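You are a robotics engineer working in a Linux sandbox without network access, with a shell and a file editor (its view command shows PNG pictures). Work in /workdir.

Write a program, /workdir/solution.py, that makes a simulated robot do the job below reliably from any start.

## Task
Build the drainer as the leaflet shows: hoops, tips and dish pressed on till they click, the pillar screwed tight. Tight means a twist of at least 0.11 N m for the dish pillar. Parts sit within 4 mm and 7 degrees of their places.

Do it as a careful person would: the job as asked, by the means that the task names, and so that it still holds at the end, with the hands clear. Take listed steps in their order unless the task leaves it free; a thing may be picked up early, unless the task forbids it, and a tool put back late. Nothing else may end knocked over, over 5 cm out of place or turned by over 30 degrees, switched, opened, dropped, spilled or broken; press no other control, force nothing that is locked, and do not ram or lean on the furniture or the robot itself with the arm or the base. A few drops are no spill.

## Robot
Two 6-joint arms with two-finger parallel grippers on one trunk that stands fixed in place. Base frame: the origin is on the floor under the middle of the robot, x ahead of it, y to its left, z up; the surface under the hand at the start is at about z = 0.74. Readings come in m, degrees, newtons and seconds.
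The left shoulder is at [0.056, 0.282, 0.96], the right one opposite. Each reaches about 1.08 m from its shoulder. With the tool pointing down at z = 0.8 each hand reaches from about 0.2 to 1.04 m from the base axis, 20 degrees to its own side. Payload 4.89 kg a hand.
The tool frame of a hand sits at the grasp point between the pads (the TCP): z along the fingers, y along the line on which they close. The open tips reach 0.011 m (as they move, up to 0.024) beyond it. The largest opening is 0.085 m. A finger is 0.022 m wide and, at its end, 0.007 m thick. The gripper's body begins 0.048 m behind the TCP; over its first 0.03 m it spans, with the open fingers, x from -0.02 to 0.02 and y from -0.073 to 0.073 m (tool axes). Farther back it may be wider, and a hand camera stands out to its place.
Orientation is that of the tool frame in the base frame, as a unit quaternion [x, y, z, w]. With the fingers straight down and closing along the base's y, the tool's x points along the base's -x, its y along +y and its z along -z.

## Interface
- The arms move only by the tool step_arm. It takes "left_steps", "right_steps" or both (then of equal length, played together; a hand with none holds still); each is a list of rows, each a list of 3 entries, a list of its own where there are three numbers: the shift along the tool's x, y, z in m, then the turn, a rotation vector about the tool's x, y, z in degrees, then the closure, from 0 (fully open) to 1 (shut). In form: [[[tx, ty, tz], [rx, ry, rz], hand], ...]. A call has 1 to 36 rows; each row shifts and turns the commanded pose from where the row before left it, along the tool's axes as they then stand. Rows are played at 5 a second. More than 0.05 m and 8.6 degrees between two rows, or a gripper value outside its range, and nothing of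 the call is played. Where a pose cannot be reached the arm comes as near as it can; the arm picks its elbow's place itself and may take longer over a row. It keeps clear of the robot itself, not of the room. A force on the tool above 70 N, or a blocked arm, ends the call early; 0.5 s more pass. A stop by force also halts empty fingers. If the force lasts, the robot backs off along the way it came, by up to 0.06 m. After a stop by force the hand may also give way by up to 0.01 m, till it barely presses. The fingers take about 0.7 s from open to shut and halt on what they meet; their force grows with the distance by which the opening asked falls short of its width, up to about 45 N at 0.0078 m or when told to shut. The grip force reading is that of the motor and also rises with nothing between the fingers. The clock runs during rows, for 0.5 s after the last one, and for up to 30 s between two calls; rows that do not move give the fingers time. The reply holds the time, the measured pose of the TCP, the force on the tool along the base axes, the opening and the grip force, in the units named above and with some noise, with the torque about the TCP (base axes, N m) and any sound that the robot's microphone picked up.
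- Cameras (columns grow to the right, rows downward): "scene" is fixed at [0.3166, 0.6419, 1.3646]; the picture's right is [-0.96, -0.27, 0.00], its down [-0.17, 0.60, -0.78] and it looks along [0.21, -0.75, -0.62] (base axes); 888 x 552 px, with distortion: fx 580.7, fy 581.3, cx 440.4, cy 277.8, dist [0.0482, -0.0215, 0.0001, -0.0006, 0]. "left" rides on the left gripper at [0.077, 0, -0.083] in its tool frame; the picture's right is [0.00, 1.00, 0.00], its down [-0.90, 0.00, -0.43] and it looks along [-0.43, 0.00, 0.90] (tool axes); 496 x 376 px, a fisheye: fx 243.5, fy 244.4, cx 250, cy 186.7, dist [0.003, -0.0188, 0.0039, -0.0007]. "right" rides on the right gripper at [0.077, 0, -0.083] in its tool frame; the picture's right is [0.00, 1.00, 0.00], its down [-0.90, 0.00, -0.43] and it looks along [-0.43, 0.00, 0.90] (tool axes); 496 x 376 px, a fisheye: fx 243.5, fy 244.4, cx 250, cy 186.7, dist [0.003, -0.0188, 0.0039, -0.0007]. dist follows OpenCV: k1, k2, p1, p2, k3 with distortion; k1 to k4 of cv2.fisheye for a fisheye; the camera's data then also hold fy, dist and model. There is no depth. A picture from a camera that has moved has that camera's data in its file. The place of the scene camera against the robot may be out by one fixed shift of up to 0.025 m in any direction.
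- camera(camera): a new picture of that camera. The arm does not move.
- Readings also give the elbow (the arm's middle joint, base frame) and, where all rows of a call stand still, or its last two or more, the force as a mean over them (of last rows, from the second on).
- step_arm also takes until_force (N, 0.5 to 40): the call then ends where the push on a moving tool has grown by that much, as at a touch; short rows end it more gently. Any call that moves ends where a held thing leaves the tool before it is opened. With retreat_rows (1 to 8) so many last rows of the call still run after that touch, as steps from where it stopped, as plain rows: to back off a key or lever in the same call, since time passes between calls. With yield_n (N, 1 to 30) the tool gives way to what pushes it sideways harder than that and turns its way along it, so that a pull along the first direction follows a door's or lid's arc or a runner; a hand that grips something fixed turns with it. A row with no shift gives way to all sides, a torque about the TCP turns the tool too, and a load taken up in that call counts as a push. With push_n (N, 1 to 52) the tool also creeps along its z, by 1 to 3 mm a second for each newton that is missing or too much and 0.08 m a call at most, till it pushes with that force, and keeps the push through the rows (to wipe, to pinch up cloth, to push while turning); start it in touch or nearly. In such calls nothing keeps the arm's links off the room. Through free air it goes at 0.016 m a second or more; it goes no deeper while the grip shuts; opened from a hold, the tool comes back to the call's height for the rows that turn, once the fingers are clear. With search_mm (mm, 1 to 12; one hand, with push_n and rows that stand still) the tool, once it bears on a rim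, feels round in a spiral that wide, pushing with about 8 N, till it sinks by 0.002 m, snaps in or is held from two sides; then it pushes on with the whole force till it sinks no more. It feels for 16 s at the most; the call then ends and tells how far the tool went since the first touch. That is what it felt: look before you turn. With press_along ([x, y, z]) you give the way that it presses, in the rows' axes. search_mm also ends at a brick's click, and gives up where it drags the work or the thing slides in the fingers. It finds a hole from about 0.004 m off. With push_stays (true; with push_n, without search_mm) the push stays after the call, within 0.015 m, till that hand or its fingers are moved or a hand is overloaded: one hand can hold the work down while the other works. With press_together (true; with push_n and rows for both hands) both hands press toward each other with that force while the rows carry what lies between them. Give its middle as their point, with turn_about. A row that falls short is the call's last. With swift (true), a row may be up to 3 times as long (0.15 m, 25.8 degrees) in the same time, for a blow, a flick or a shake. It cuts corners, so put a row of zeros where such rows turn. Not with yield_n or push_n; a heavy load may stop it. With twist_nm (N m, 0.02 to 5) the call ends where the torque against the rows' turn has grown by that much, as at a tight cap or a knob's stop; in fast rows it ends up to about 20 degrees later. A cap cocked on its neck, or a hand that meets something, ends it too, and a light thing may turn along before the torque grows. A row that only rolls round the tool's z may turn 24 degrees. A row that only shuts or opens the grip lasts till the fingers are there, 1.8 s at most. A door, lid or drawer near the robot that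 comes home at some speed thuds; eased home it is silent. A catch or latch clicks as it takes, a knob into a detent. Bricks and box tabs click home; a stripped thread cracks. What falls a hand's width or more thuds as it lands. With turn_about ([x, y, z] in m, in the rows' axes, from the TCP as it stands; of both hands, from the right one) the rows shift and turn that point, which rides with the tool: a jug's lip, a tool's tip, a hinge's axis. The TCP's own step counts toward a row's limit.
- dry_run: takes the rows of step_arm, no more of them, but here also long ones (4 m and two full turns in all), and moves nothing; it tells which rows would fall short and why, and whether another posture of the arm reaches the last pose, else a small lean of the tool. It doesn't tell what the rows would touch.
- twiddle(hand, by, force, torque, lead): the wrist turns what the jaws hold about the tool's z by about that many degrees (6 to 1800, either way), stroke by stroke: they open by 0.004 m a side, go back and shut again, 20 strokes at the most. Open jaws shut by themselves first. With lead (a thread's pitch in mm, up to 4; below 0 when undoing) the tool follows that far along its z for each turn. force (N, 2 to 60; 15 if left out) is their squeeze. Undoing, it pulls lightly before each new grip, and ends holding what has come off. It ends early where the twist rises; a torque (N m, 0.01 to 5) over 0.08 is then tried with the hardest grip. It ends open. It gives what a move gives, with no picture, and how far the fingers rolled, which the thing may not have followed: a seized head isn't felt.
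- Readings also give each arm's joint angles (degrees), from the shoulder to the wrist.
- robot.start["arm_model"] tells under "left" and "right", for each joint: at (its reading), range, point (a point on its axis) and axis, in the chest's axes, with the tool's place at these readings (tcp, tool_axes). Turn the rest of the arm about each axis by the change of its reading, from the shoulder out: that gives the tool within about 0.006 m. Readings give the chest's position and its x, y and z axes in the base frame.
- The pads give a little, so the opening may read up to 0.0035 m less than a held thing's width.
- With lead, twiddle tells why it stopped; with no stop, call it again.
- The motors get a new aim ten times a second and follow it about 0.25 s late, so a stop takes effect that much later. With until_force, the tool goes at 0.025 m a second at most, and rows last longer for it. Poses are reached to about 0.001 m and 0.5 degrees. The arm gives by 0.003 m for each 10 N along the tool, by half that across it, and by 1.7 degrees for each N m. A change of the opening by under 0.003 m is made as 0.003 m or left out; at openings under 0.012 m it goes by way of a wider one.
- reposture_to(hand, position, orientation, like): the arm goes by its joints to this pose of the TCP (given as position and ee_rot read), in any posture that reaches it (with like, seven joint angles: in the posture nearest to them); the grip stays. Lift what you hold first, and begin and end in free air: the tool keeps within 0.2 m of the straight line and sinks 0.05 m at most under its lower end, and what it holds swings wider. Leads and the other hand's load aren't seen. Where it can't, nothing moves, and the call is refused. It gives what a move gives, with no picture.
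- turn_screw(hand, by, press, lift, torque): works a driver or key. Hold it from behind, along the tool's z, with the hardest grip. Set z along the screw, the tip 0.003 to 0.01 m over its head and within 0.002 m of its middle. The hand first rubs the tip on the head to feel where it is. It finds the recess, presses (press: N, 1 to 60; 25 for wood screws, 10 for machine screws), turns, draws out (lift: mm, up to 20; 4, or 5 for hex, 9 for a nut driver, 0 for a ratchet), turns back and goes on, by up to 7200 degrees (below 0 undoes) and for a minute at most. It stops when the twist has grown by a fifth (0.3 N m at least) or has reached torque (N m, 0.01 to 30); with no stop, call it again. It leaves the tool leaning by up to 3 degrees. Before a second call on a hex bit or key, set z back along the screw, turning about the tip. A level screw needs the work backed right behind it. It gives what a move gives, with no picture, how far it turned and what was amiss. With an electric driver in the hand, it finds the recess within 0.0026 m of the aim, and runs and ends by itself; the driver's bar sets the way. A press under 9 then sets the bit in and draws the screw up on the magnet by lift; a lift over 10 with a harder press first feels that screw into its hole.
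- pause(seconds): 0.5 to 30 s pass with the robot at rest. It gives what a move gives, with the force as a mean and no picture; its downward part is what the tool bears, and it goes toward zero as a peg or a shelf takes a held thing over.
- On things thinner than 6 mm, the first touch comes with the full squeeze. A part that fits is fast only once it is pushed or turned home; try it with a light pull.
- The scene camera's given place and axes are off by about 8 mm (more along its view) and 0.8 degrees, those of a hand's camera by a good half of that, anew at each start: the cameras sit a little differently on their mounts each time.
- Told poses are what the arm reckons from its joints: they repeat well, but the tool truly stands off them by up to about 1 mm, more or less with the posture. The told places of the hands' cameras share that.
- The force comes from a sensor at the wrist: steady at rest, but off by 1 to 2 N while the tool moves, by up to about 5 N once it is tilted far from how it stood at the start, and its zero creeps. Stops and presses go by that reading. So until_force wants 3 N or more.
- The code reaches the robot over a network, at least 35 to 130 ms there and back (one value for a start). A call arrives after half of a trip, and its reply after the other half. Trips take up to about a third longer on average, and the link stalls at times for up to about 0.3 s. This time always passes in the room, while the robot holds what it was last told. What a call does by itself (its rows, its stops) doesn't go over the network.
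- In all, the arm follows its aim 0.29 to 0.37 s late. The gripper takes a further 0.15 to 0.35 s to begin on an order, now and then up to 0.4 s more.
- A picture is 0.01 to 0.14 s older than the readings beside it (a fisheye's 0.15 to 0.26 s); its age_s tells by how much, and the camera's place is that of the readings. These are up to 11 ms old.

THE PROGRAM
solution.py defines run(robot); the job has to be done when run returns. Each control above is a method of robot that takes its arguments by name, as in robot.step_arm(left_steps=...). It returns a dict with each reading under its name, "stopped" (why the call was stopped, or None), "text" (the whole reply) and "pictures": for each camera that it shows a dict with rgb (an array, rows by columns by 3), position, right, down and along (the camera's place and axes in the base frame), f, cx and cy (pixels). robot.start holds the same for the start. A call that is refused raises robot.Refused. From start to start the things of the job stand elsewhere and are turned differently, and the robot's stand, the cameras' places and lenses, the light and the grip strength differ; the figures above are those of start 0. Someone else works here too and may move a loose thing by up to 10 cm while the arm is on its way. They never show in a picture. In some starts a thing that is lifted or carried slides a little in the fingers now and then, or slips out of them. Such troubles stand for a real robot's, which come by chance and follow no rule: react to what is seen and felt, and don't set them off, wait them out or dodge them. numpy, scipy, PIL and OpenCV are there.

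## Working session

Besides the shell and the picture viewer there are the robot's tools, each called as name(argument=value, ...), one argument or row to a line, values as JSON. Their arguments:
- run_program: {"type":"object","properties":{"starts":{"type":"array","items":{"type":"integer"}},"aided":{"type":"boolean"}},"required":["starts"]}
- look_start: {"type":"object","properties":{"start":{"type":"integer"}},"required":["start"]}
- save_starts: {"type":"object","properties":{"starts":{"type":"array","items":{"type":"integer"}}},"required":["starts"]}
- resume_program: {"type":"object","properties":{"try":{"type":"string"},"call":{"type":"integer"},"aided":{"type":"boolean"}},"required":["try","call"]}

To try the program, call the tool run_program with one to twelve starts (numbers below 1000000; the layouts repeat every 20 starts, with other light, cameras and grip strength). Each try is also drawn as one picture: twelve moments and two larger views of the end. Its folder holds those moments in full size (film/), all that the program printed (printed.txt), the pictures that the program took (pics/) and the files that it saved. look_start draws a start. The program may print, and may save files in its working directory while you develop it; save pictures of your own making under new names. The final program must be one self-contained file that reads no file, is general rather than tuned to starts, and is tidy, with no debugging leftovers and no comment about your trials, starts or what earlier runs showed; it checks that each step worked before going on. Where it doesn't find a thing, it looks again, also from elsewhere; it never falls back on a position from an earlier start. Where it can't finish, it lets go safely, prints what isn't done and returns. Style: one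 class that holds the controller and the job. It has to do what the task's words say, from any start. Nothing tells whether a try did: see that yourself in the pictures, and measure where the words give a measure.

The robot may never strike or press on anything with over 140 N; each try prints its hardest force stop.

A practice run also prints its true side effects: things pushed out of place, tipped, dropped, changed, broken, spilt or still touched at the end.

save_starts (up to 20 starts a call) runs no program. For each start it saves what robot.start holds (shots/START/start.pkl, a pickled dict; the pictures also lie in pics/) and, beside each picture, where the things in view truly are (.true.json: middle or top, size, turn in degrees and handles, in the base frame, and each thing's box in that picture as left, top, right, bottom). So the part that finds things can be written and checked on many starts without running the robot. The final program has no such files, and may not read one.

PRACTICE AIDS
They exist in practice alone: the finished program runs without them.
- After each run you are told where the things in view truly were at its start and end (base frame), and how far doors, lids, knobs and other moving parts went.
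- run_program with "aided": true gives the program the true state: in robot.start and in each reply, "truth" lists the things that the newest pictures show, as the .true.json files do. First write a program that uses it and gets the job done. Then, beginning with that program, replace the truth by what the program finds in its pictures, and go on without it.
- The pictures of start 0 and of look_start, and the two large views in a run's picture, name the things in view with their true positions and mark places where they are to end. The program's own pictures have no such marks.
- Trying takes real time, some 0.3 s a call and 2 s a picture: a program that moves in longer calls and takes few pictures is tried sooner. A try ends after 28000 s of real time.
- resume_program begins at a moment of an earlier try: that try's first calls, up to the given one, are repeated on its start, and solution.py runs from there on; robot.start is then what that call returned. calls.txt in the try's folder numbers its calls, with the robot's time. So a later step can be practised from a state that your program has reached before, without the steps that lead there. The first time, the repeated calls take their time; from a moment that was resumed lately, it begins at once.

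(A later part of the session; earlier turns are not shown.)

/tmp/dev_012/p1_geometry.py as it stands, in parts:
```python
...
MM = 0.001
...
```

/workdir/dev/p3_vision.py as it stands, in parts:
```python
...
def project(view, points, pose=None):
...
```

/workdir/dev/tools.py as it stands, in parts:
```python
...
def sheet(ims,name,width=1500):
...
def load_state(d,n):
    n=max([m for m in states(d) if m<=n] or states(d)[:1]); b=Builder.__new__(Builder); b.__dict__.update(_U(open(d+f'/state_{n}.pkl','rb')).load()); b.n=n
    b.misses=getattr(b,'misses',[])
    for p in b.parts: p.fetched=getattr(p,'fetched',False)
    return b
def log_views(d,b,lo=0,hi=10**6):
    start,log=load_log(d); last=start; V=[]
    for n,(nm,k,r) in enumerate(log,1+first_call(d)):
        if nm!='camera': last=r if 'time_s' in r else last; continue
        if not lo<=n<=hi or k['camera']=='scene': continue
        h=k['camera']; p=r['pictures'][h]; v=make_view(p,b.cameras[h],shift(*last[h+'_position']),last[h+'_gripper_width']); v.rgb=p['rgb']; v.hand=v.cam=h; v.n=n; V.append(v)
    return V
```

run_program(
  starts=[80,81,83,84,85,86,89,90,91,93,96,97],
)

```text
start 80: the program ran to its end; ended at 1491 s after 681 calls; force stops 0; side effects: none; picture: runs/013_start80/film.png
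truly, at the start (base frame, m): cup peg middle [0.728, -0.031, 0.787], turned -39.0 degrees; cup peg middle [0.737, -0.169, 0.787], turned 123.0 degrees; cup peg middle [0.492, -0.301, 0.787], turned -118.0 degrees; cup peg middle [0.68, -0.309, 0.787], turned 179.0 degrees; chopstick cup middle [0.574, -0.277, 0.78], turned 158.0 degrees; cup divider middle [0.389, -0.334, 0.787], turned 103.0 degrees; plate hoop middle [0.431, 0.285, 0.776], turned -171.0 degrees; plate hoop middle [0.485, 0.243, 0.776], turned 166.0 degrees; plate hoop middle [0.542, 0.247, 0.776], turned -169.0 degrees; plate hoop middle [0.589, 0.236, 0.776], turned 179.0 degrees; plate hoop middle [0.727, 0.235, 0.776], turned -178.0 degrees; plate hoop middle [0.666, 0.242, 0.776], turned 166.0 degrees; peg tip middle [0.449, -0.008, 0.751], turned 112.0 degrees; peg tip middle [0.397, -0.074, 0.751], turned -69.0 degrees; peg tip middle [0.386, 0.205, 0.751], turned -23.0 degrees; peg tip middle [0.505, -0.229, 0.751], turned 145.0 degrees
truly, at the end (base frame, m): cup peg middle [0.523, -0.07, 0.795], turned -39.0 degrees; cup peg middle [0.523, -0.014, 0.795], turned 123.0 degrees; cup peg middle [0.523, 0.042, 0.795], turned -155.0 degrees; cup peg middle [0.524, 0.098, 0.795], turned 179.0 degrees; chopstick cup middle [0.639, -0.125, 0.788], turned 180.0 degrees; cup divider middle [0.639, -0.125, 0.799], turned 179.0 degrees; plate hoop middle [0.617, 0.102, 0.785], turned -90.0 degrees; plate hoop middle [0.617, -0.03, 0.785], turned 90.0 degrees; plate hoop middle [0.617, 0.036, 0.785], turned -90.0 degrees; plate hoop middle [0.617, 0.069, 0.785], turned 90.0 degrees; plate hoop middle [0.617, 0.003, 0.785], turned -90.0 degrees; plate hoop middle [0.617, -0.063, 0.785], turned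 90.0 degrees; peg tip middle [0.523, -0.014, 0.844], turned 109.0 degrees; peg tip middle [0.523, 0.042, 0.844], turned -127.0 degrees; peg tip middle [0.523, -0.07, 0.844], turned 142.0 degrees; dish pillar middle [0.529, -0.132, 0.781], turned 6.0 degrees
83 the hoop slipped out of the fingers
111 test drop hoop
183 the cup is not where it was
201 test drop cup
247 test drop divider
352 test drop dish
367 the fingers met something beside the dish
382 the fingers met something beside the dish
396 the fingers met something beside the dish
411 the fingers met something beside the dish
427 the fingers met something beside the dish
443 the fingers met something beside the dish
457 the fingers met something beside the dish
468 SKIP dish
500 test drop peg
551 test drop tip
594 not to be found: tip
642 test drop tip
END hhhhhhcdpppppttt mishaps 16
real 4745 s, cpu 231 s, calls 681, 279 MB

start 81: the program ran to its end; ended at 1809 s after 856 calls; force stops 0; side effects: none; picture: runs/013_start81/film.png
truly, at the start (base frame, m): cup peg middle [0.781, -0.028, 0.787], turned -78.0 degrees; cup peg middle [0.499, -0.127, 0.787], turned 144.0 degrees; cup peg middle [0.625, -0.202, 0.787], turned -177.0 degrees; cup peg middle [0.499, -0.052, 0.787], turned 98.0 degrees; chopstick cup middle [0.652, -0.316, 0.78], turned 32.0 degrees; cup divider middle [0.829, -0.235, 0.787], turned -2.0 degrees; plate hoop middle [0.474, 0.306, 0.776], turned -158.0 degrees; plate hoop middle [0.538, 0.264, 0.776], turned -172.0 degrees; plate hoop middle [0.588, 0.277, 0.776], turned 171.0 degrees; plate hoop middle [0.628, 0.295, 0.776], turned -180.0 degrees; plate hoop middle [0.688, 0.254, 0.776], turned 155.0 degrees; plate hoop middle [0.755, 0.267, 0.776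], turned -171.0 degrees; peg tip middle [0.684, 0.353, 0.751], turned -109.0 degrees; peg tip middle [0.498, 0.031, 0.751], turned -88.0 degrees; peg tip middle [0.412, -0.104, 0.751], turned 129.0 degrees; peg tip middle [0.472, 0.217, 0.751], turned 103.0 degrees
truly, at the end (base frame, m): cup peg middle [0.572, 0.148, 0.795], turned -98.0 degrees; cup peg middle [0.573, -0.02, 0.795], turned 145.0 degrees; cup peg middle [0.572, 0.092, 0.795], turned -178.0 degrees; cup peg middle [0.573, 0.036, 0.795], turned 151.0 degrees; chopstick cup middle [0.69, -0.075, 0.788], turned -90.0 degrees; cup divider middle [0.69, -0.074, 0.799], turned -180.0 degrees; plate hoop middle [0.667, 0.053, 0.785], turned -90.0 degrees; plate hoop middle [0.667, 0.086, 0.785], turned -90.0 degrees; plate hoop middle [0.667, 0.119, 0.785], turned 90.0 degrees; plate hoop middle [0.666, 0.152, 0.785], turned 90.0 degrees; plate hoop middle [0.667, -0.013, 0.785], turned 90.0 degrees; plate hoop middle [0.667, 0.02, 0.785], turned -90.0 degrees; peg tip middle [0.447, 0.136, 0.751], turned -26.0 degrees; peg tip middle [0.572, 0.092, 0.844], turned -89.0 degrees; peg tip middle [0.573, -0.02, 0.844], turned 131.0 degrees; peg tip middle [0.573, 0.036, 0.844], turned 107.0 degrees
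81 the hoop slipped out of the fingers
141 test drop hoop
193 test drop cup
212 the cup slipped out of the fingers
229 the fingers missed the cup
298 test drop divider
395 test drop dish
413 the dish slipped out of the fingers
446 test drop peg
541 test drop peg
572 the peg slipped out of the fingers
662 test drop tip
722 the tip does not go in
751 the tip does not go in
780 the tip does not go in
809 the tip does not go in
838 the tip does not go in
855 SKIP tip
END hhhhhhcdpdppppttt mishaps 17
real 5556 s, cpu 157 s, calls 856, 282 MB

start 83: the program ran to its end; ended at 1488 s after 734 calls; force stops 0; side effects: none; picture: runs/013_start83/film.png
truly, at the start (base frame, m): cup peg middle [0.778, 0.129, 0.787], turned -159.0 degrees; cup peg middle [0.466, -0.288, 0.787], turned 71.0 degrees; cup peg middle [0.653, -0.259, 0.787], turned -118.0 degrees; cup peg middle [0.786, -0.06, 0.787], turned 25.0 degrees; chopstick cup middle [0.738, -0.227, 0.78], turned 36.0 degrees; cup divider middle [0.584, -0.201, 0.787], turned 62.0 degrees; plate hoop middle [0.486, 0.339, 0.776], turned -170.0 degrees; plate hoop middle [0.501, 0.212, 0.776], turned -178.0 degrees; plate hoop middle [0.583, 0.265, 0.776], turned -165.0 degrees; plate hoop middle [0.641, 0.295, 0.776], turned -175.0 degrees; plate hoop middle [0.681, 0.293, 0.776], turned 176.0 degrees; plate hoop middle [0.794, 0.247, 0.776], turned -177.0 degrees; peg tip middle [0.49, 0.136, 0.751], turned -90.0 degrees; peg tip middle [0.559, 0.356, 0.751], turned -60.0 degrees; peg tip middle [0.475, -0.218, 0.751], turned -100.0 degrees; peg tip middle [0.666, -0.17, 0.751], turned 100.0 degrees
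truly, at the end (base frame, m): cup peg middle [0.574, 0.149, 0.795], turned 17.0 degrees; cup peg middle [0.574, 0.092, 0.795], turned 72.0 degrees; cup peg middle [0.574, -0.02, 0.795], turned -118.0 degrees; cup peg middle [0.574, 0.037, 0.795], turned -66.0 degrees; chopstick cup middle [0.69, -0.075, 0.788], turned 0.0 degrees; cup divider middle [0.69, -0.076, 0.799], turned 90.0 degrees; plate hoop middle [0.668, 0.053, 0.785], turned -90.0 degrees; plate hoop middle [0.668, 0.02, 0.785], turned -90.0 degrees; plate hoop middle [0.668, -0.013, 0.785], turned -90.0 degrees; plate hoop middle [0.668, 0.119, 0.785], turned -90.0 degrees; plate hoop middle [0.668, 0.152, 0.785], turned 89.0 degrees; plate hoop middle [0.668, 0.086, 0.785], turned -90.0 degrees; peg tip middle [0.574, 0.037, 0.844], turned -94.0 degrees; peg tip middle [0.505, 0.257, 0.751], turned -108.0 degrees; peg tip middle [0.574, -0.02, 0.844], turned -107.0 degrees; peg tip middle [0.574, 0.092, 0.844], turned 100.0 degrees
148 test drop cup
193 test drop divider
236 test drop pillar
306 test drop dish
351 test drop peg
409 test drop peg
475 test drop tip
544 the fingers missed the tip
563 test drop tip
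600 the tip does not go in
629 the tip does not go in
658 the tip does not go in
687 the tip does not go in
716 the tip does not go in
733 SKIP tip
END hhhhhhcdpdppppttt mishaps 14
real 5141 s, cpu 101 s, calls 734, 279 MB

start 84: the program ran to its end; ended at 1402 s after 691 calls; force stops 0; side effects: none; picture: runs/013_start84/film.png
truly, at the start (base frame, m): cup peg middle [0.745, -0.357, 0.787], turned 77.0 degrees; cup peg middle [0.686, -0.326, 0.787], turned -5.0 degrees; cup peg middle [0.743, -0.257, 0.787], turned 7.0 degrees; cup peg middle [0.538, -0.365, 0.787], turned -52.0 degrees; chopstick cup middle [0.577, -0.281, 0.78], turned -57.0 degrees; cup divider middle [0.473, -0.372, 0.787], turned -116.0 degrees; plate hoop middle [0.463, 0.173, 0.776], turned -171.0 degrees; plate hoop middle [0.509, 0.126, 0.776], turned -179.0 degrees; plate hoop middle [0.592, 0.204, 0.776], turned -171.0 degrees; plate hoop middle [0.642, 0.189, 0.776], turned -176.0 degrees; plate hoop middle [0.688, 0.185, 0.776], turned -180.0 degrees; plate hoop middle [0.766, 0.223, 0.776], turned -158.0 degrees; peg tip middle [0.641, 0.106, 0.751], turned -121.0 degrees; peg tip middle [0.429, -0.132, 0.751], turned 48.0 degrees; peg tip middle [0.441, -0.07, 0.751], turned -81.0 degrees; peg tip middle [0.481, -0.304, 0.751], turned -134.0 degrees
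truly, at the end (base frame, m): cup peg middle [0.634, -0.032, 0.762], turned 89.0 degrees; cup peg middle [0.572, -0.065, 0.795], turned -9.0 degrees; cup peg middle [0.571, -0.12, 0.795], turned 5.0 degrees; cup peg middle [0.573, -0.009, 0.795], turned -53.0 degrees; chopstick cup middle [0.687, -0.177, 0.788], turned -1.0 degrees; cup divider middle [0.686, -0.178, 0.799], turned -91.0 degrees; plate hoop middle [0.666, -0.049, 0.785], turned -91.0 degrees; plate hoop middle [0.667, -0.016, 0.785], turned -91.0 degrees; plate hoop middle [0.666, -0.082, 0.785], turned -91.0 degrees; plate hoop middle [0.667, 0.017, 0.785], turned -91.0 degrees; plate hoop middle [0.668, 0.05, 0.785], turned 89.0 degrees; plate hoop middle [0.666, -0.115, 0.785], turned 89.0 degrees; peg tip middle [0.573, -0.009, 0.844], turned -121.0 degrees; peg tip middle [0.571, -0.12, 0.844], turned 44.0 degrees; peg tip middle [0.57, -0.086, 0.757], turned 90.0 degrees; peg tip middle [0.526, -0.159, 0.749], turned 162.0 degrees
88 the hoop slipped out of the fingers
185 the cup does not go in
221 test drop divider
318 test drop dish
411 test drop peg
455 not to be found: peg
462 test drop tip
495 test drop tip
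513 the fingers missed the tip
563 the tip is not where it was
609 the tip does not go in
632 the fingers missed the tip
645 SKIP tip
665 test drop tip
END hhhhhhcdpdppptt mishaps 12
real 4373 s, cpu 157 s, calls 691, 277 MB

start 85: the program ran to its end; ended at 1007 s after 486 calls; force stops 0; side effects: none; picture: runs/013_start85/film.png
truly, at the start (base frame, m): cup peg middle [0.421, -0.019, 0.787], turned 125.0 degrees; cup peg middle [0.741, -0.203, 0.787], turned -141.0 degrees; cup peg middle [0.744, 0.036, 0.787], turned 126.0 degrees; cup peg middle [0.667, -0.297, 0.787], turned 132.0 degrees; chopstick cup middle [0.556, -0.252, 0.78], turned -172.0 degrees; cup divider middle [0.469, -0.305, 0.787], turned 107.0 degrees; plate hoop middle [0.437, 0.189, 0.776], turned 177.0 degrees; plate hoop middle [0.493, 0.208, 0.776], turned -179.0 degrees; plate hoop middle [0.531, 0.255, 0.776], turned -174.0 degrees; plate hoop middle [0.587, 0.244, 0.776], turned 160.0 degrees; plate hoop middle [0.728, 0.245, 0.776], turned 179.0 degrees; plate hoop middle [0.653, 0.257, 0.776], turned -159.0 degrees; peg tip middle [0.407, 0.069, 0.751], turned -142.0 degrees; peg tip middle [0.454, -0.121, 0.751], turned -59.0 degrees; peg tip middle [0.456, 0.278, 0.751], turned 83.0 degrees; peg tip middle [0.366, -0.218, 0.751], turned -169.0 degrees
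truly, at the end (base frame, m): cup peg middle [0.544, -0.047, 0.761], turned 91.0 degrees; cup peg middle [0.541, 0.035, 0.758], turned -173.0 degrees; cup peg middle [0.523, -0.07, 0.795], turned 126.0 degrees; cup peg middle [0.523, -0.014, 0.795], turned 132.0 degrees; chopstick cup middle [0.639, -0.125, 0.788], turned -180.0 degrees; cup divider middle [0.639, -0.126, 0.799], turned 91.0 degrees; plate hoop middle [0.617, -0.03, 0.785], turned 90.0 degrees; plate hoop middle [0.617, 0.036, 0.785], turned -90.0 degrees; plate hoop middle [0.617, 0.069, 0.785], turned -90.0 degrees; plate hoop middle [0.617, -0.063, 0.785], turned 90.0 degrees; plate hoop middle [0.617, 0.102, 0.785], turned -90.0 degrees; plate hoop middle [0.617, 0.003, 0.785], turned 90.0 degrees; peg tip middle [0.523, -0.07, 0.844], turned -142.0 degrees; peg tip middle [0.454, -0.121, 0.751], turned -59.0 degrees; peg tip middle [0.523, -0.014, 0.844], turned 83.0 degrees; peg tip middle [0.366, -0.218, 0.751], turned -169.0 degrees
157 test drop divider
259 test drop pillar
295 test drop dish
335 test drop peg
378 not to be found: peg
397 test drop peg
442 not to be found: peg
END hhhhhhcdpdpptt mishaps 5
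real 3037 s, cpu 119 s, calls 486, 279 MB

start 86: the program ran to its end; ended at 1210 s after 596 calls; force stops 0; side effects: none; picture: runs/013_start86/film.png
truly, at the start (base frame, m): cup peg middle [0.709, -0.37, 0.787], turned 58.0 degrees; cup peg middle [0.552, -0.351, 0.787], turned -19.0 degrees; cup peg middle [0.801, -0.264, 0.787], turned 161.0 degrees; cup peg middle [0.81, -0.311, 0.787], turned 108.0 degrees; chopstick cup middle [0.578, -0.276, 0.78], turned -98.0 degrees; cup divider middle [0.458, -0.348, 0.787], turned -4.0 degrees; plate hoop middle [0.492, 0.202, 0.776], turned -175.0 degrees; plate hoop middle [0.54, 0.184, 0.776], turned 169.0 degrees; plate hoop middle [0.598, 0.197, 0.776], turned 180.0 degrees; plate hoop middle [0.643, 0.168, 0.776], turned 174.0 degrees; plate hoop middle [0.809, 0.068, 0.776], turned 161.0 degrees; plate hoop middle [0.746, 0.218, 0.776], turned 166.0 degrees; peg tip middle [0.511, 0.286, 0.751], turned 109.0 degrees; peg tip middle [0.436, -0.053, 0.751], turned 134.0 degrees; peg tip middle [0.687, -0.278, 0.751], turned -148.0 degrees; peg tip middle [0.619, -0.359, 0.751], turned 54.0 degrees
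truly, at the end (base frame, m): cup peg middle [0.574, 0.05, 0.795], turned 58.0 degrees; cup peg middle [0.573, -0.118, 0.795], turned -18.0 degrees; cup peg middle [0.574, -0.062, 0.795], turned 160.0 degrees; cup peg middle [0.574, -0.006, 0.795], turned 108.0 degrees; chopstick cup middle [0.689, -0.173, 0.788], turned -90.0 degrees; cup divider middle [0.69, -0.173, 0.799], turned -1.0 degrees; plate hoop middle [0.668, 0.02, 0.785], turned 90.0 degrees; plate hoop middle [0.668, -0.046, 0.785], turned -90.0 degrees; plate hoop middle [0.668, 0.053, 0.785], turned -90.0 degrees; plate hoop middle [0.668, -0.013, 0.785], turned 90.0 degrees; plate hoop middle [0.668, -0.079, 0.785], turned 90.0 degrees; plate hoop middle [0.668, -0.112, 0.785], turned 90.0 degrees; peg tip middle [0.574, 0.05, 0.844], turned 108.0 degrees; peg tip middle [0.573, -0.118, 0.844], turned 135.0 degrees; peg tip middle [0.574, -0.006, 0.844], turned -150.0 degrees; peg tip middle [0.574, -0.062, 0.844], turned 54.0 degrees
89 test drop hoop
202 test drop hoop
229 the hoop is not where it was
311 test drop hoop
325 the right arm falls short of its aim
371 test drop cup
448 test drop dish
END hhhhhhcdpdpppptttt mishaps 7
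real 3685 s, cpu 111 s, calls 596, 279 MB

start 89: the program ran to its end; ended at 1083 s after 565 calls; force stops 0; side effects: none; picture: runs/013_start89/film.png
truly, at the start (base frame, m): cup peg middle [0.713, -0.246, 0.787], turned -133.0 degrees; cup peg middle [0.706, -0.305, 0.787], turned 133.0 degrees; cup peg middle [0.574, -0.224, 0.787], turned -105.0 degrees; cup peg middle [0.51, -0.207, 0.787], turned -6.0 degrees; chopstick cup middle [0.425, -0.163, 0.78], turned 30.0 degrees; cup divider middle [0.644, -0.239, 0.787], turned 75.0 degrees; plate hoop middle [0.432, 0.28, 0.776], turned -159.0 degrees; plate hoop middle [0.425, 0.159, 0.776], turned 163.0 degrees; plate hoop middle [0.531, 0.266, 0.776], turned -158.0 degrees; plate hoop middle [0.6, 0.228, 0.776], turned -175.0 degrees; plate hoop middle [0.648, 0.242, 0.776], turned 177.0 degrees; plate hoop middle [0.78, 0.238, 0.776], turned 179.0 degrees; peg tip middle [0.697, 0.28, 0.751], turned 19.0 degrees; peg tip middle [0.76, 0.143, 0.751], turned 178.0 degrees; peg tip middle [0.36, -0.069, 0.751], turned 147.0 degrees; peg tip middle [0.375, -0.016, 0.751], turned 17.0 degrees
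truly, at the end (base frame, m): cup peg middle [0.522, -0.004, 0.795], turned -90.0 degrees; cup peg middle [0.526, 0.108, 0.795], turned 174.0 degrees; cup peg middle [0.519, -0.06, 0.795], turned -104.0 degrees; cup peg middle [0.524, 0.052, 0.795], turned -95.0 degrees; chopstick cup middle [0.633, -0.12, 0.788], turned -3.0 degrees; cup divider middle [0.634, -0.121, 0.799], turned -3.0 degrees; plate hoop middle [0.618, 0.042, 0.785], turned -93.0 degrees; plate hoop middle [0.613, -0.057, 0.785], turned 88.0 degrees; plate hoop middle [0.615, -0.024, 0.785], turned -92.0 degrees; plate hoop middle [0.619, 0.075, 0.785], turned -92.0 degrees; plate hoop middle [0.62, 0.108, 0.785], turned 87.0 degrees; plate hoop middle [0.616, 0.009, 0.785], turned 87.0 degrees; peg tip middle [0.526, 0.108, 0.844], turned 18.0 degrees; peg tip middle [0.524, 0.052, 0.844], turned 175.0 degrees; peg tip middle [0.522, -0.004, 0.844], turned 142.0 degrees; peg tip middle [0.519, -0.06, 0.844], turned 14.0 degrees
163 test drop divider
243 test drop pillar
285 not to be found: pillar
342 test drop peg
410 test drop peg
453 test drop peg
END hhhhhhcdpppptttt mishaps 5
real 3255 s, cpu 109 s, calls 565, 279 MB

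start 90: the program ran to its end; ended at 1427 s after 685 calls; force stops 0; side effects: none; picture: runs/013_start90/film.png
truly, at the start (base frame, m): cup peg middle [0.479, -0.322, 0.787], turned 13.0 degrees; cup peg middle [0.681, -0.292, 0.787], turned 11.0 degrees; cup peg middle [0.833, 0.079, 0.787], turned 36.0 degrees; cup peg middle [0.509, -0.261, 0.787], turned -14.0 degrees; chopstick cup middle [0.754, -0.273, 0.78], turned 107.0 degrees; cup divider middle [0.639, -0.223, 0.787], turned 46.0 degrees; plate hoop middle [0.495, 0.128, 0.776], turned 150.0 degrees; plate hoop middle [0.574, 0.211, 0.776], turned 177.0 degrees; plate hoop middle [0.635, 0.283, 0.776], turned 160.0 degrees; plate hoop middle [0.696, 0.235, 0.776], turned -179.0 degrees; plate hoop middle [0.747, 0.227, 0.776], turned -177.0 degrees; plate hoop middle [0.794, 0.201, 0.776], turned 169.0 degrees; peg tip middle [0.514, 0.339, 0.751], turned -20.0 degrees; peg tip middle [0.477, -0.04, 0.751], turned -154.0 degrees; peg tip middle [0.558, 0.126, 0.751], turned -59.0 degrees; peg tip middle [0.547, -0.042, 0.751], turned -5.0 degrees
truly, at the end (base frame, m): cup peg middle [0.624, 0.042, 0.795], turned 14.0 degrees; cup peg middle [0.624, -0.014, 0.795], turned -78.0 degrees; cup peg middle [0.624, 0.098, 0.795], turned 35.0 degrees; cup peg middle [0.624, -0.07, 0.795], turned -14.0 degrees; chopstick cup middle [0.74, -0.125, 0.788], turned 89.0 degrees; cup divider middle [0.741, -0.125, 0.799], turned -3.0 degrees; plate hoop middle [0.718, -0.063, 0.785], turned 90.0 degrees; plate hoop middle [0.718, -0.03, 0.785], turned 90.0 degrees; plate hoop middle [0.719, 0.003, 0.785], turned 90.0 degrees; plate hoop middle [0.719, 0.036, 0.785], turned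 -90.0 degrees; plate hoop middle [0.719, 0.102, 0.785], turned -90.0 degrees; plate hoop middle [0.719, 0.069, 0.785], turned 90.0 degrees; peg tip middle [0.624, -0.014, 0.844], turned -30.0 degrees; peg tip middle [0.624, -0.07, 0.844], turned 109.0 degrees; peg tip middle [0.624, 0.042, 0.844], turned -59.0 degrees; peg tip middle [0.624, 0.098, 0.844], turned -5.0 degrees
53 test drop hoop
100 test drop hoop
118 the hoop slipped out of the fingers
169 test drop hoop
214 test drop hoop
263 test drop hoop
310 test drop cup
342 test drop divider
389 the right arm falls short of its aim
403 the right arm falls short of its aim
462 test drop pillar
600 test drop tip
END hhhhhhcdpdpppptttt mishaps 12
real 4331 s, cpu 141 s, calls 685, 281 MB

start 91: the program ran to its end; ended at 1291 s after 613 calls; force stops 0; side effects: drainer cup on the floor; picture: runs/013_start91/film.png
truly, at the start (base frame, m): cup peg middle [0.855, -0.25, 0.787], turned -134.0 degrees; cup peg middle [0.773, -0.171, 0.787], turned 175.0 degrees; cup peg middle [0.722, -0.17, 0.787], turned 85.0 degrees; cup peg middle [0.796, -0.245, 0.787], turned -107.0 degrees; chopstick cup middle [0.563, -0.284, 0.78], turned -104.0 degrees; cup divider middle [0.559, -0.103, 0.787], turned 14.0 degrees; plate hoop middle [0.557, 0.293, 0.776], turned -165.0 degrees; plate hoop middle [0.63, 0.256, 0.776], turned -175.0 degrees; plate hoop middle [0.683, 0.249, 0.776], turned 170.0 degrees; plate hoop middle [0.726, 0.291, 0.776], turned -178.0 degrees; plate hoop middle [0.802, 0.288, 0.776], turned -176.0 degrees; plate hoop middle [0.843, 0.311, 0.776], turned 175.0 degrees; peg tip middle [0.6, 0.102, 0.751], turned -99.0 degrees; peg tip middle [0.697, 0.382, 0.751],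 turned -134.0 degrees; peg tip middle [0.592, 0.05, 0.751], turned -111.0 degrees; peg tip middle [0.603, -0.005, 0.751], turned -155.0 degrees
truly, at the end (base frame, m): cup peg middle [0.673, 0.148, 0.795], turned -134.0 degrees; cup peg middle [0.674, 0.036, 0.795], turned -147.0 degrees; cup peg middle [0.674, -0.02, 0.795], turned 51.0 degrees; cup peg middle [0.674, 0.092, 0.795], turned -122.0 degrees; chopstick cup middle [-0.135, 0.766, 0.028], turned -126.0 degrees; cup divider middle [0.559, -0.103, 0.787], turned 14.0 degrees; plate hoop middle [0.768, 0.02, 0.785], turned -90.0 degrees; plate hoop middle [0.768, -0.013, 0.785], turned -90.0 degrees; plate hoop middle [0.768, 0.053, 0.785], turned 90.0 degrees; plate hoop middle [0.768, 0.086, 0.785], turned -90.0 degrees; plate hoop middle [0.768, 0.152, 0.785], turned 90.0 degrees; plate hoop middle [0.768, 0.119, 0.785], turned 90.0 degrees; peg tip middle [0.674, 0.036, 0.844], turned -99.0 degrees; peg tip middle [0.674, 0.092, 0.844], turned -176.0 degrees; peg tip middle [0.674, -0.02, 0.844], turned -103.0 degrees; peg tip middle [0.673, 0.148, 0.844], turned -155.0 degrees
81 test drop hoop
162 test drop hoop
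238 test drop cup
280 not to be found: cup
319 test drop dish
333 the right arm falls short of its aim
347 the right arm falls short of its aim
411 test drop peg
437 test drop peg
538 test drop tip
END hhhhhhpdpppptttt mishaps 9
real 4123 s, cpu 181 s, calls 613, 279 MB

start 93: the program ran to its end; ended at 806 s after 416 calls; force stops 0; side effects: none; picture: runs/013_start93/film.png
truly, at the start (base frame, m): cup peg middle [0.744, 0.11, 0.787], turned 67.0 degrees; cup peg middle [0.591, -0.224, 0.787], turned 171.0 degrees; cup peg middle [0.682, -0.119, 0.787], turned 111.0 degrees; cup peg middle [0.418, -0.181, 0.787], turned 178.0 degrees; chopstick cup middle [0.569, -0.152, 0.78], turned -87.0 degrees; cup divider middle [0.474, -0.21, 0.787], turned 88.0 degrees; plate hoop middle [0.454, 0.215, 0.776], turned 177.0 degrees; plate hoop middle [0.422, 0.359, 0.776], turned 170.0 degrees; plate hoop middle [0.482, 0.34, 0.776], turned -175.0 degrees; plate hoop middle [0.573, 0.38, 0.776], turned 147.0 degrees; plate hoop middle [0.634, 0.33, 0.776], turned 180.0 degrees; plate hoop middle [0.676, 0.365, 0.776], turned 171.0 degrees; peg tip middle [0.526, 0.265, 0.751], turned 1.0 degrees; peg tip middle [0.393, 0.143, 0.751], turned -82.0 degrees; peg tip middle [0.366, 0.327, 0.751], turned 58.0 degrees; peg tip middle [0.393, -0.001, 0.751], turned -18.0 degrees
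truly, at the end (base frame, m): cup peg middle [0.523, 0.198, 0.795], turned 68.0 degrees; cup peg middle [0.523, 0.142, 0.795], turned 171.0 degrees; cup peg middle [0.523, 0.03, 0.795], turned 111.0 degrees; cup peg middle [0.523, 0.086, 0.795], turned 179.0 degrees; chopstick cup middle [0.639, -0.025, 0.788], turned 0.0 degrees; cup divider middle [0.639, -0.025, 0.799], turned 90.0 degrees; plate hoop middle [0.617, 0.07, 0.785], turned 90.0 degrees; plate hoop middle [0.617, 0.202, 0.785], turned 90.0 degrees; plate hoop middle [0.617, 0.103, 0.785], turned -90.0 degrees; plate hoop middle [0.617, 0.037, 0.785], turned 90.0 degrees; plate hoop middle [0.617, 0.169, 0.785], turned -90.0 degrees; plate hoop middle [0.617, 0.136, 0.785], turned 90.0 degrees; peg tip middle [0.523, 0.142, 0.844], turned 10.0 degrees; peg tip middle [0.523, 0.086, 0.844], turned -73.0 degrees; peg tip middle [0.523, 0.198, 0.844], turned 62.0 degrees; peg tip middle [0.523, 0.03, 0.844], turned -18.0 degrees
142 test drop cup
173 test drop divider
235 test drop dish
END hhhhhhcdpdpppptttt mishaps 3
real 2503 s, cpu 46 s, calls 416, 278 MB

start 96: the program ran to its end; ended at 1441 s after 665 calls; force stops 0; side effects: none; picture: runs/013_start96/film.png
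truly, at the start (base frame, m): cup peg middle [0.426, -0.339, 0.787], turned -132.0 degrees; cup peg middle [0.677, -0.352, 0.787], turned -76.0 degrees; cup peg middle [0.674, -0.291, 0.787], turned 54.0 degrees; cup peg middle [0.591, -0.329, 0.787], turned 101.0 degrees; chopstick cup middle [0.754, -0.292, 0.78], turned -170.0 degrees; cup divider middle [0.551, -0.211, 0.787], turned -179.0 degrees; plate hoop middle [0.469, 0.258, 0.776], turned 150.0 degrees; plate hoop middle [0.537, 0.243, 0.776], turned 168.0 degrees; plate hoop middle [0.585, 0.221, 0.776], turned -179.0 degrees; plate hoop middle [0.623, 0.264, 0.776], turned -180.0 degrees; plate hoop middle [0.682, 0.276, 0.776], turned 157.0 degrees; plate hoop middle [0.74, 0.235, 0.776], turned -180.0 degrees; peg tip middle [0.437, 0.171, 0.751], turned 130.0 degrees; peg tip middle [0.439, -0.108, 0.751], turned 114.0 degrees; peg tip middle [0.468, 0.083, 0.751], turned -34.0 degrees; peg tip middle [0.478, -0.254, 0.751], turned -7.0 degrees
truly, at the end (base frame, m): cup peg middle [0.596, -0.046, 0.761], turned -92.0 degrees; cup peg middle [0.572, -0.014, 0.795], turned -77.0 degrees; cup peg middle [0.572, -0.07, 0.795], turned 55.0 degrees; cup peg middle [0.554, 0.051, 0.758], turned -10.0 degrees; chopstick cup middle [0.689, -0.125, 0.788], turned -90.0 degrees; cup divider middle [0.688, -0.126, 0.799], turned 0.0 degrees; plate hoop middle [0.667, 0.069, 0.785], turned -90.0 degrees; plate hoop middle [0.666, -0.03, 0.785], turned -90.0 degrees; plate hoop middle [0.666, -0.063, 0.785], turned 90.0 degrees; plate hoop middle [0.666, 0.036, 0.785], turned 90.0 degrees; plate hoop middle [0.666, 0.003, 0.785], turned -90.0 degrees; plate hoop middle [0.667, 0.102, 0.785], turned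 90.0 degrees; peg tip middle [0.436, 0.172, 0.751], turned 130.0 degrees; peg tip middle [0.572, -0.07, 0.844], turned 112.0 degrees; peg tip middle [0.572, -0.014, 0.844], turned -34.0 degrees; peg tip middle [0.478, -0.254, 0.751], turned -7.0 degrees
58 test drop hoop
100 the fingers missed the hoop
246 the fingers missed the hoop
334 test drop cup
377 test drop divider
473 test drop dish
525 test drop peg
570 not to be found: peg
590 test drop peg
635 not to be found: peg
END hhhhhhcdpdpptt mishaps 8
real 4309 s, cpu 223 s, calls 665, 280 MB

start 97: the program ran to its end; ended at 1429 s after 705 calls; force stops 0; side effects: none; picture: runs/013_start97/film.png
truly, at the start (base frame, m): cup peg middle [0.659, -0.404, 0.787], turned 132.0 degrees; cup peg middle [0.776, -0.28, 0.787], turned -46.0 degrees; cup peg middle [0.778, -0.391, 0.787], turned 127.0 degrees; cup peg middle [0.553, -0.314, 0.787], turned 33.0 degrees; chopstick cup middle [0.69, -0.325, 0.78], turned -93.0 degrees; cup divider middle [0.522, -0.4, 0.787], turned 173.0 degrees; plate hoop middle [0.461, 0.16, 0.776], turned -171.0 degrees; plate hoop middle [0.515, 0.095, 0.776], turned -171.0 degrees; plate hoop middle [0.581, 0.171, 0.776], turned -162.0 degrees; plate hoop middle [0.644, 0.165, 0.776], turned 178.0 degrees; plate hoop middle [0.783, 0.014, 0.776], turned 161.0 degrees; plate hoop middle [0.737, 0.138, 0.776], turned -167.0 degrees; peg tip middle [0.478, -0.24, 0.751], turned 134.0 degrees; peg tip middle [0.421, -0.033, 0.751], turned -85.0 degrees; peg tip middle [0.423, -0.197, 0.751], turned 128.0 degrees; peg tip middle [0.414, 0.033, 0.751], turned 176.0 degrees
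truly, at the end (base frame, m): cup peg middle [0.577, -0.125, 0.795], turned 134.0 degrees; cup peg middle [0.579, -0.181, 0.795], turned -50.0 degrees; cup peg middle [0.573, -0.013, 0.795], turned -95.0 degrees; cup peg middle [0.575, -0.068, 0.795], turned 75.0 degrees; chopstick cup middle [0.698, -0.231, 0.788], turned -88.0 degrees; cup divider middle [0.698, -0.231, 0.799], turned 1.0 degrees; plate hoop middle [0.67, -0.104, 0.785], turned -88.0 degrees; plate hoop middle [0.673, -0.17, 0.785], turned -88.0 degrees; plate hoop middle [0.672, -0.137, 0.785], turned -88.0 degrees; plate hoop middle [0.669, -0.071, 0.785], turned 92.0 degrees; plate hoop middle [0.667, -0.005, 0.785], turned 92.0 degrees; plate hoop middle [0.668, -0.038, 0.785], turned 92.0 degrees; peg tip middle [0.579, -0.181, 0.844], turned 140.0 degrees; peg tip middle [0.577, -0.125, 0.844], turned -82.0 degrees; peg tip middle [0.573, -0.013, 0.844], turned 128.0 degrees; peg tip middle [0.575, -0.068, 0.844], turned -179.0 degrees
54 test drop hoop
162 test drop hoop
196 test drop cup
262 test drop divider
352 test drop dish
384 test drop peg
428 test drop peg
459 test drop peg
541 the fingers missed the peg
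609 the peg is not where it was
END hhhhhhcdpdpppptttt mishaps 10
real 4585 s, cpu 203 s, calls 705, 281 MB
```

```bash
cd /workdir; cp -r dev /tmp/dev_013; L(){ awk -v a=$2 -v b=$3 '/== checkpoint/{n=$3} n>=a&&n<=b' runs/013_start$1/log.txt | grep -v "tumbled\|   tray\|confirm .* 0\.[6789].* 0. *\]" | cut -c1-150; }; L 81 662 722; echo; L 83 475 600; echo; L 84 462 645
```

```text
== checkpoint 662
search [0.586 0.174] {'tip': 1}
  part tip [0.683 0.236 0.749] 0.93 tilt 90
== checkpoint 673
   direct 123.0
   aside 3.5 6.8
pick tip left [0.683 0.236 0.749] yaw -15 to 0 lean 15 15 w 19 31 3.5 cost 3.5 t 1409.0
   confirm tip 0.85 86 [ 1.5  0.1 -0.1]
   held 0.8 61 [ 0.2  0.1 -0.1  0.  -0.   0. ] 0.0179 [-0.5 -0.2  2.4]
   put [ 0.6  0.1 -0.3]
search [0.556 0.277] {}
  part tip [0.556 0.276 0.747] 0.88 tilt 90
== checkpoint 697
pick tip left [0.556 0.276 0.747] yaw 1 to 2 lean 45 45 w 19 31 3.5 cost 4.1 t 1453.9
   held 0.5 63 [ 0.   0.4 -0.1 -0.  -0.   0. ] 0.0189 [-0.2  0.1 -0.1]
   put [ 0.3 -0.4  1.4]
== checkpoint 709
pick tip left [0.687 0.276 0.74 ] yaw 0 to 0 lean 0 0 w 19 31 2.5 cost 6.3 t 1481.7
   held 0.82 67 [-0.4  1.  -0.1 -0.   0.   0. ] 0.0189 [-0.1  0.4  0.6]
   host 0.46 136 [0.06 0.56 0.   0.   0.   0.  ]
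   height [ 0.3  0.4 10.5] [-1.6, 0.7, 0.5] False
   height [ 0.5  0.3 10.5] [-1.6, 0.5, 0.0] False
      #722 step_arm {'push_n': 10, 'search_mm': 3} 1517.2 ['the left tool went since the first touch: [0.0006, -0.0022, 0.0002]']
   height [ 1.6 -2.2 10.8] [-1.7, 1.6, 6.2] False
Mishap: the tip does not go in
== checkpoint 722
   put [-0.1  0.2 -0.4]
search [0.574 0.145] {}

== checkpoint 475
search [ 0.537 -0.096] {'tip': 1}
  part tip [ 0.509 -0.155  0.74 ] 0.94 tilt 0
== checkpoint 486
pick tip right [ 0.509 -0.155  0.74 ] yaw 0 to 0 lean 0 0 w 19 31 2.5 cost 6.3 t 994.8
   held 0.82 66 [ 0.2  0.4  0.3  0.  -0.   0. ] 0.0186 [0.4 0.3 0.4]
   host 0.38 144 [ 0.1  -0.18  0.    0.    0.    0.  ]
   height [0.9 0.7 1.8] [-0.7, -0.5, 0.8] False
   pushed False [-0.4, 0.1, 2.8]
   touched tip 23.5
      #504 step_arm {'push_n': 32} 1026.3 ['heard: snap']
   pressed 32 True 21.9
   move off 14.04 0.51
   seated 0.83 71 [ 0.1  -0.02  0.58  0.06  0.01 -0.  ]
== checkpoint 507
pick tip right [0.49  0.136 0.74 ] yaw -30 to -30 lean 0 0 w 19 31 2.5 cost 6.4 t 1028.9
   held 0.82 66 [ 0.4  0.4  0.3  0.  -0.  -0. ] 0.0186 [0.2 0.2 0. ]
   host 0.42 138 [0.04 0.21 0.   0.   0.   0.  ]
   height [ 0.2 -0.1  1.1] [-0.3, 0.4, 0.9] False
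      #519 step_arm {'until_force': 24} 1047.5 ['heard: snap']
   pushed True [-0.2, -0.1, -0.3]
   seated 0.88 113 [ 0.2   0.24  0.34  0.08 -0.    0.  ]
== checkpoint 522
pick tip right [ 0.666 -0.17   0.74 ] yaw 45 to 45 lean 0 0 w 19 31 2.5 cost 6.5 t 1050.3
   held 0.79 69 [ 0.5 -0.2  0.3  0.  -0.   0. ] 0.0186 [ 0.3 -0.9 -0.4]
   host 0.44 145 [ 0.06 -0.19  0.    0.    0.    0.  ]
   height [0.2 0.1 1.5] [-0.3, 0.0, 1.3] False
      #534 step_arm {'until_force': 24} 1070.7 ['heard: snap']
   pushed True [0.8, 0.7, -1.2]
   seated 0.88 107 [ 0.04 -0.09 -0.24  0.   -0.01 -0.  ]
== checkpoint 537
pick tip left [0.559 0.356 0.74 ] yaw 0 to 0 lean 0 0 w 19 31 2.5 cost 6.7 t 1073.3
   opening 0.0103
Mishap: the fingers missed the tip
== checkpoint 544
search [0.559 0.356] {}
   confirm tip 0.0 239 [0. 0. 0.]
  part tip [0.528 0.432 0.74 ] 0.94 tilt 0
== checkpoint 555
pick tip left [0.528 0.432 0.74 ] yaw 45 to 45 lean 0 0 w 19 31 2.5 cost 6.5 t 1106.1
   held 0.81 64 [ 0.6 -0.1  0.4  0.  -0.   0. ] 0.0186 [ 0.3 -0.3 -0.5]
      #563 step_arm {} 1123.7 ['heard: thud']
Mishap: test drop tip
== checkpoint 563
search [0.575 0.147] {'tip': 1}
  part tip [0.654 0.223 0.742] 0.9 tilt 17
== checkpoint 574
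pick tip left [0.654 0.223 0.742] yaw 44 to 30 lean 17 0 w 19 31 2.5 cost 0.2 t 1139.7
   confirm tip 0.84 77 [-0.9 -0.4  0.1]
   held 0.81 64 [-0.3 -2.  -0.1 -0.   0.  -0. ] 0.0186 [ 3.1 -0.9  0.3]
   put [0.2 0.7 0.6]
== checkpoint 587
pick tip left [0.647 0.277 0.74 ] yaw 0 to 0 lean 0 0 w 19 31 2.5 cost 6.3 t 1167.7
   held 0.81 64 [-0.1 -0.4 -0.1 -0.   0.  -0. ] 0.0186 [ 0.6 -0.7 -0.3]
   host 0.45 134 [0.1 0.3 0.  0.  0.  0. ]
   height [ 0.7  0.1 10.7] [0.0, 0.2, 1.4] False
   height [ 0.7  0.1 10.7] [-0.1, -0.4, 1.8] False
      #600 step_arm {'push_n': 10, 'search_mm': 3} 1201.8 ['the left tool went since the first touch: [0.0005, -0.0026, 0.0003]']
   height [ 1.4 -2.3 10.8] [-0.2, 0.9, 8.2] False
Mishap: the tip does not go in
== checkpoint 600
   put [-0.5 -0.3  0.4]
search [0.576 0.146] {}

== checkpoint 462
search [ 0.571 -0.12 ] {'tip': 1}
  part tip [ 0.56  -0.087  0.756] 0.83 tilt 87
== checkpoint 473
   direct 56.5
   aside 57.0 60.3
pick tip right [ 0.43  -0.133  0.74 ] yaw 0 to -1 lean 0 0 w 19 31 2.5 cost 6.3 t 958.8
   held 0.8 59 [ 0.4  0.3  0.1  0.  -0.   0. ] 0.0189 [ 0.3 -0.   0.4]
   host 0.74 126 [-0.29  0.08  0.    0.    0.    0.  ]
   height [-0.1 -0.1  1.4] [-0.3, 0.2, 1.1] False
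      #484 step_arm {'until_force': 24} 983.2 ['heard: snap']
   pushed True [-0.7, 0.7, 0.3]
   seated 0.87 98 [-0.1   0.19 -0.01 -0.05  0.02 -0.  ]
== checkpoint 487
   direct 56.5
   aside 57.0 60.3
pick tip right [ 0.482 -0.304  0.74 ] yaw 0 to -1 lean 0 0 w 19 31 2.5 cost 6.5 t 985.7
   held 0.79 57 [ 0.2  0.   0.1 -0.  -0.  -0. ] 0.0189 [ 0.4 -0.5  0.4]
      #495 step_arm {} 1001.1 ['heard: thud, thud']
Mishap: test drop tip
== checkpoint 495
search [ 0.562 -0.091] {'tip': 1}
  part tip [ 0.441 -0.1    0.749] 0.94 tilt 91
  part tip [ 0.561 -0.084  0.758] 0.73 tilt 105
== checkpoint 506
   direct 6.6
   aside 3.7 7.0
   direct 61.8
   aside 57.7 61.0
pick tip left [ 0.441 -0.1    0.749] yaw 76 to 0 lean 31 60 w 19 31 3.5 cost 6.6 t 1017.8
   opening 0.0133
Mishap: the fingers missed the tip
== checkpoint 513
search [ 0.438 -0.109] {}
   confirm tip 0.92 213 [-0.3 -1.5  0.1]
  part tip [ 0.441 -0.096  0.749] 0.9 tilt 96
== checkpoint 524
   direct 66.8
   aside 57.7 61.1
   direct 9.4
   aside 3.7 7.1
pick tip left [ 0.441 -0.096  0.749] yaw 77 to 90 lean 6 5 w 19 31 3.5 cost 3.7 t 1060.5
   held 0.8 60 [-0.5 -0.2  0.2 -0.  -0.  -0.1] 0.0189 [ 0.3 -0.4 -0. ]
   put [-0.1 -0.2 -1.1]
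search [0.467 0.148] {}
  part tip [0.468 0.127 0.75 ] 0.84 tilt 98
== checkpoint 547
   direct 67.8
   aside 57.7 61.1
   direct 5.5
   aside 3.5 6.9
pick tip left [0.468 0.127 0.75 ] yaw 87 to 75 lean 53 45 w 19 31 3.5 cost 5.5 t 1104.7
   held 0.37 59 [-1.1  0.4 -0.2  0.  -0.  -0. ] 0.0189 [-0.3  0.4 -0.6]
   put [0.3 0.2 2.9]
== checkpoint 560
   direct 67.8
   aside 57.7 61.1
pick tip left [0.507 0.178 0.74 ] yaw 0 to -1 lean 0 0 w 19 31 2.5 cost 6.4 t 1139.5
   confirm tip 0.4 77 [ 1.4 -1.3  0. ]
Mishap: the tip is not where it was
== checkpoint 563
search [0.507 0.179] {}
search [0.638 0.18 ] {'tip': 1}
  part tip [0.507 0.178 0.743] 0.9 tilt 21
== checkpoint 584
   direct 67.8
   aside 57.7 61.1
pick tip left [0.507 0.178 0.743] yaw 87 to 90 lean 21 0 w 19 31 2.5 cost 0.2 t 1182.0
   held 0.79 57 [-0.8  0.1  0.1  0.  -0.   0. ] 0.0189 [ 0.1 -0.3 -0.7]
   put [-0.3  0.5  0.5]
== checkpoint 596
   direct 67.8
   aside 57.7 61.1
pick tip left [0.507 0.178 0.74 ] yaw 0 to -1 lean 0 0 w 19 31 2.5 cost 6.4 t 1206.1
   held 0.79 58 [-0.6  0.  -0.2 -0.   0.   0. ] 0.0189 [ 0.3 -0.4 -0.6]
   host 0.51 111 [-0.09  0.02  0.    0.    0.    0.  ]
   height [ 0.6 -0.3 10.3] [-1.0, -1.1, 1.3] False
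   height [ 0.5 -0.  10.2] [-0.7, -0.9, 0.8] False
      #609 step_arm {'push_n': 10, 'search_mm': 3} 1244.3 ['the left tool went since the first touch: [0.0002, -0.0022, 0.0002]']
   height [ 0.9 -2.2 10.5] [-1.1, 0.0, 8.1] False
Mishap: the tip does not go in
== checkpoint 609
   put [ 0.2 -0.3 -0.3]
search [ 0.573 -0.066] {}
  part tip [ 0.577 -0.086  0.761] 0.71 tilt 117
== checkpoint 626
   direct inf
   aside 56.9 60.2
pick tip left [ 0.467 -0.262  0.74 ] yaw 0 to -1 lean 0 0 w 19 31 2.5 cost 6.4 t 1271.4
   opening 0.0095
Mishap: the fingers missed the tip
== checkpoint 632
search [ 0.467 -0.262] {}
   move off 4.52 0.26
  part tip [ 0.427 -0.181  0.749] 0.94 tilt 90
== checkpoint 645
SKIP tip
== checkpoint 645
   direct inf
   aside 56.8 60.2
pick tip right [ 0.427 -0.181  0.749] yaw -55 to -60 lean 45 45 w 19 31 3.5 cost 4.3 t 1312.8
   confirm tip 0.84 77 [ 0.3  0.1 -0. ]
   held 0.78 54 [ 0.9  0.4  0.1  0.   0.  -0. ] 0.0177 [ 0.5  0.6 -0.3]
   put [-0.1 -0.8  1.3]
```

```bash
cd /workdir; cat > dev/t23.py <<'E'
# crops round a place in the views of calls a..b: t23.py run:a:b:x:y:z:radius_mm ...
exec(open('/workdir/dev/tools.py').read())
ims=[]
for a in sys.argv[1:]:
    r,n,m,x,y,z,rad=a.split(':'); d='/workdir/runs/'+r; b=load_state(d,int(n)); P=np.array([x,y,z],float)
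    for v in log_views(d,b,int(n),int(m))[-5:]:
        c=project(v,P); h=float(rad)*MM/np.linalg.norm(P-v.pose[:3,3])*v.focus[0]; s=125/h
        ims.append(cv2.warpAffine(v.rgb,np.array([[-s,0,125+s*c[0]],[0,-s,125+s*c[1]]]),(250,250),flags=cv2.INTER_CUBIC))
    while len(ims)%5: ims.append(np.zeros((250,250,3),np.uint8))
sheet(ims,'/workdir/v/s.png',1250)
E
python dev/t23.py 013_start81:662:673:0.693:0.236:0.749:25 013_start81:722:738:0.447:0.136:0.75:25 013_start83:563:574:0.654:0.223:0.75:25 013_start83:475:486:0.509:-0.155:0.75:25 013_start84:462:473:0.57:-0.087:0.757:25
```

```text
(no output)
```

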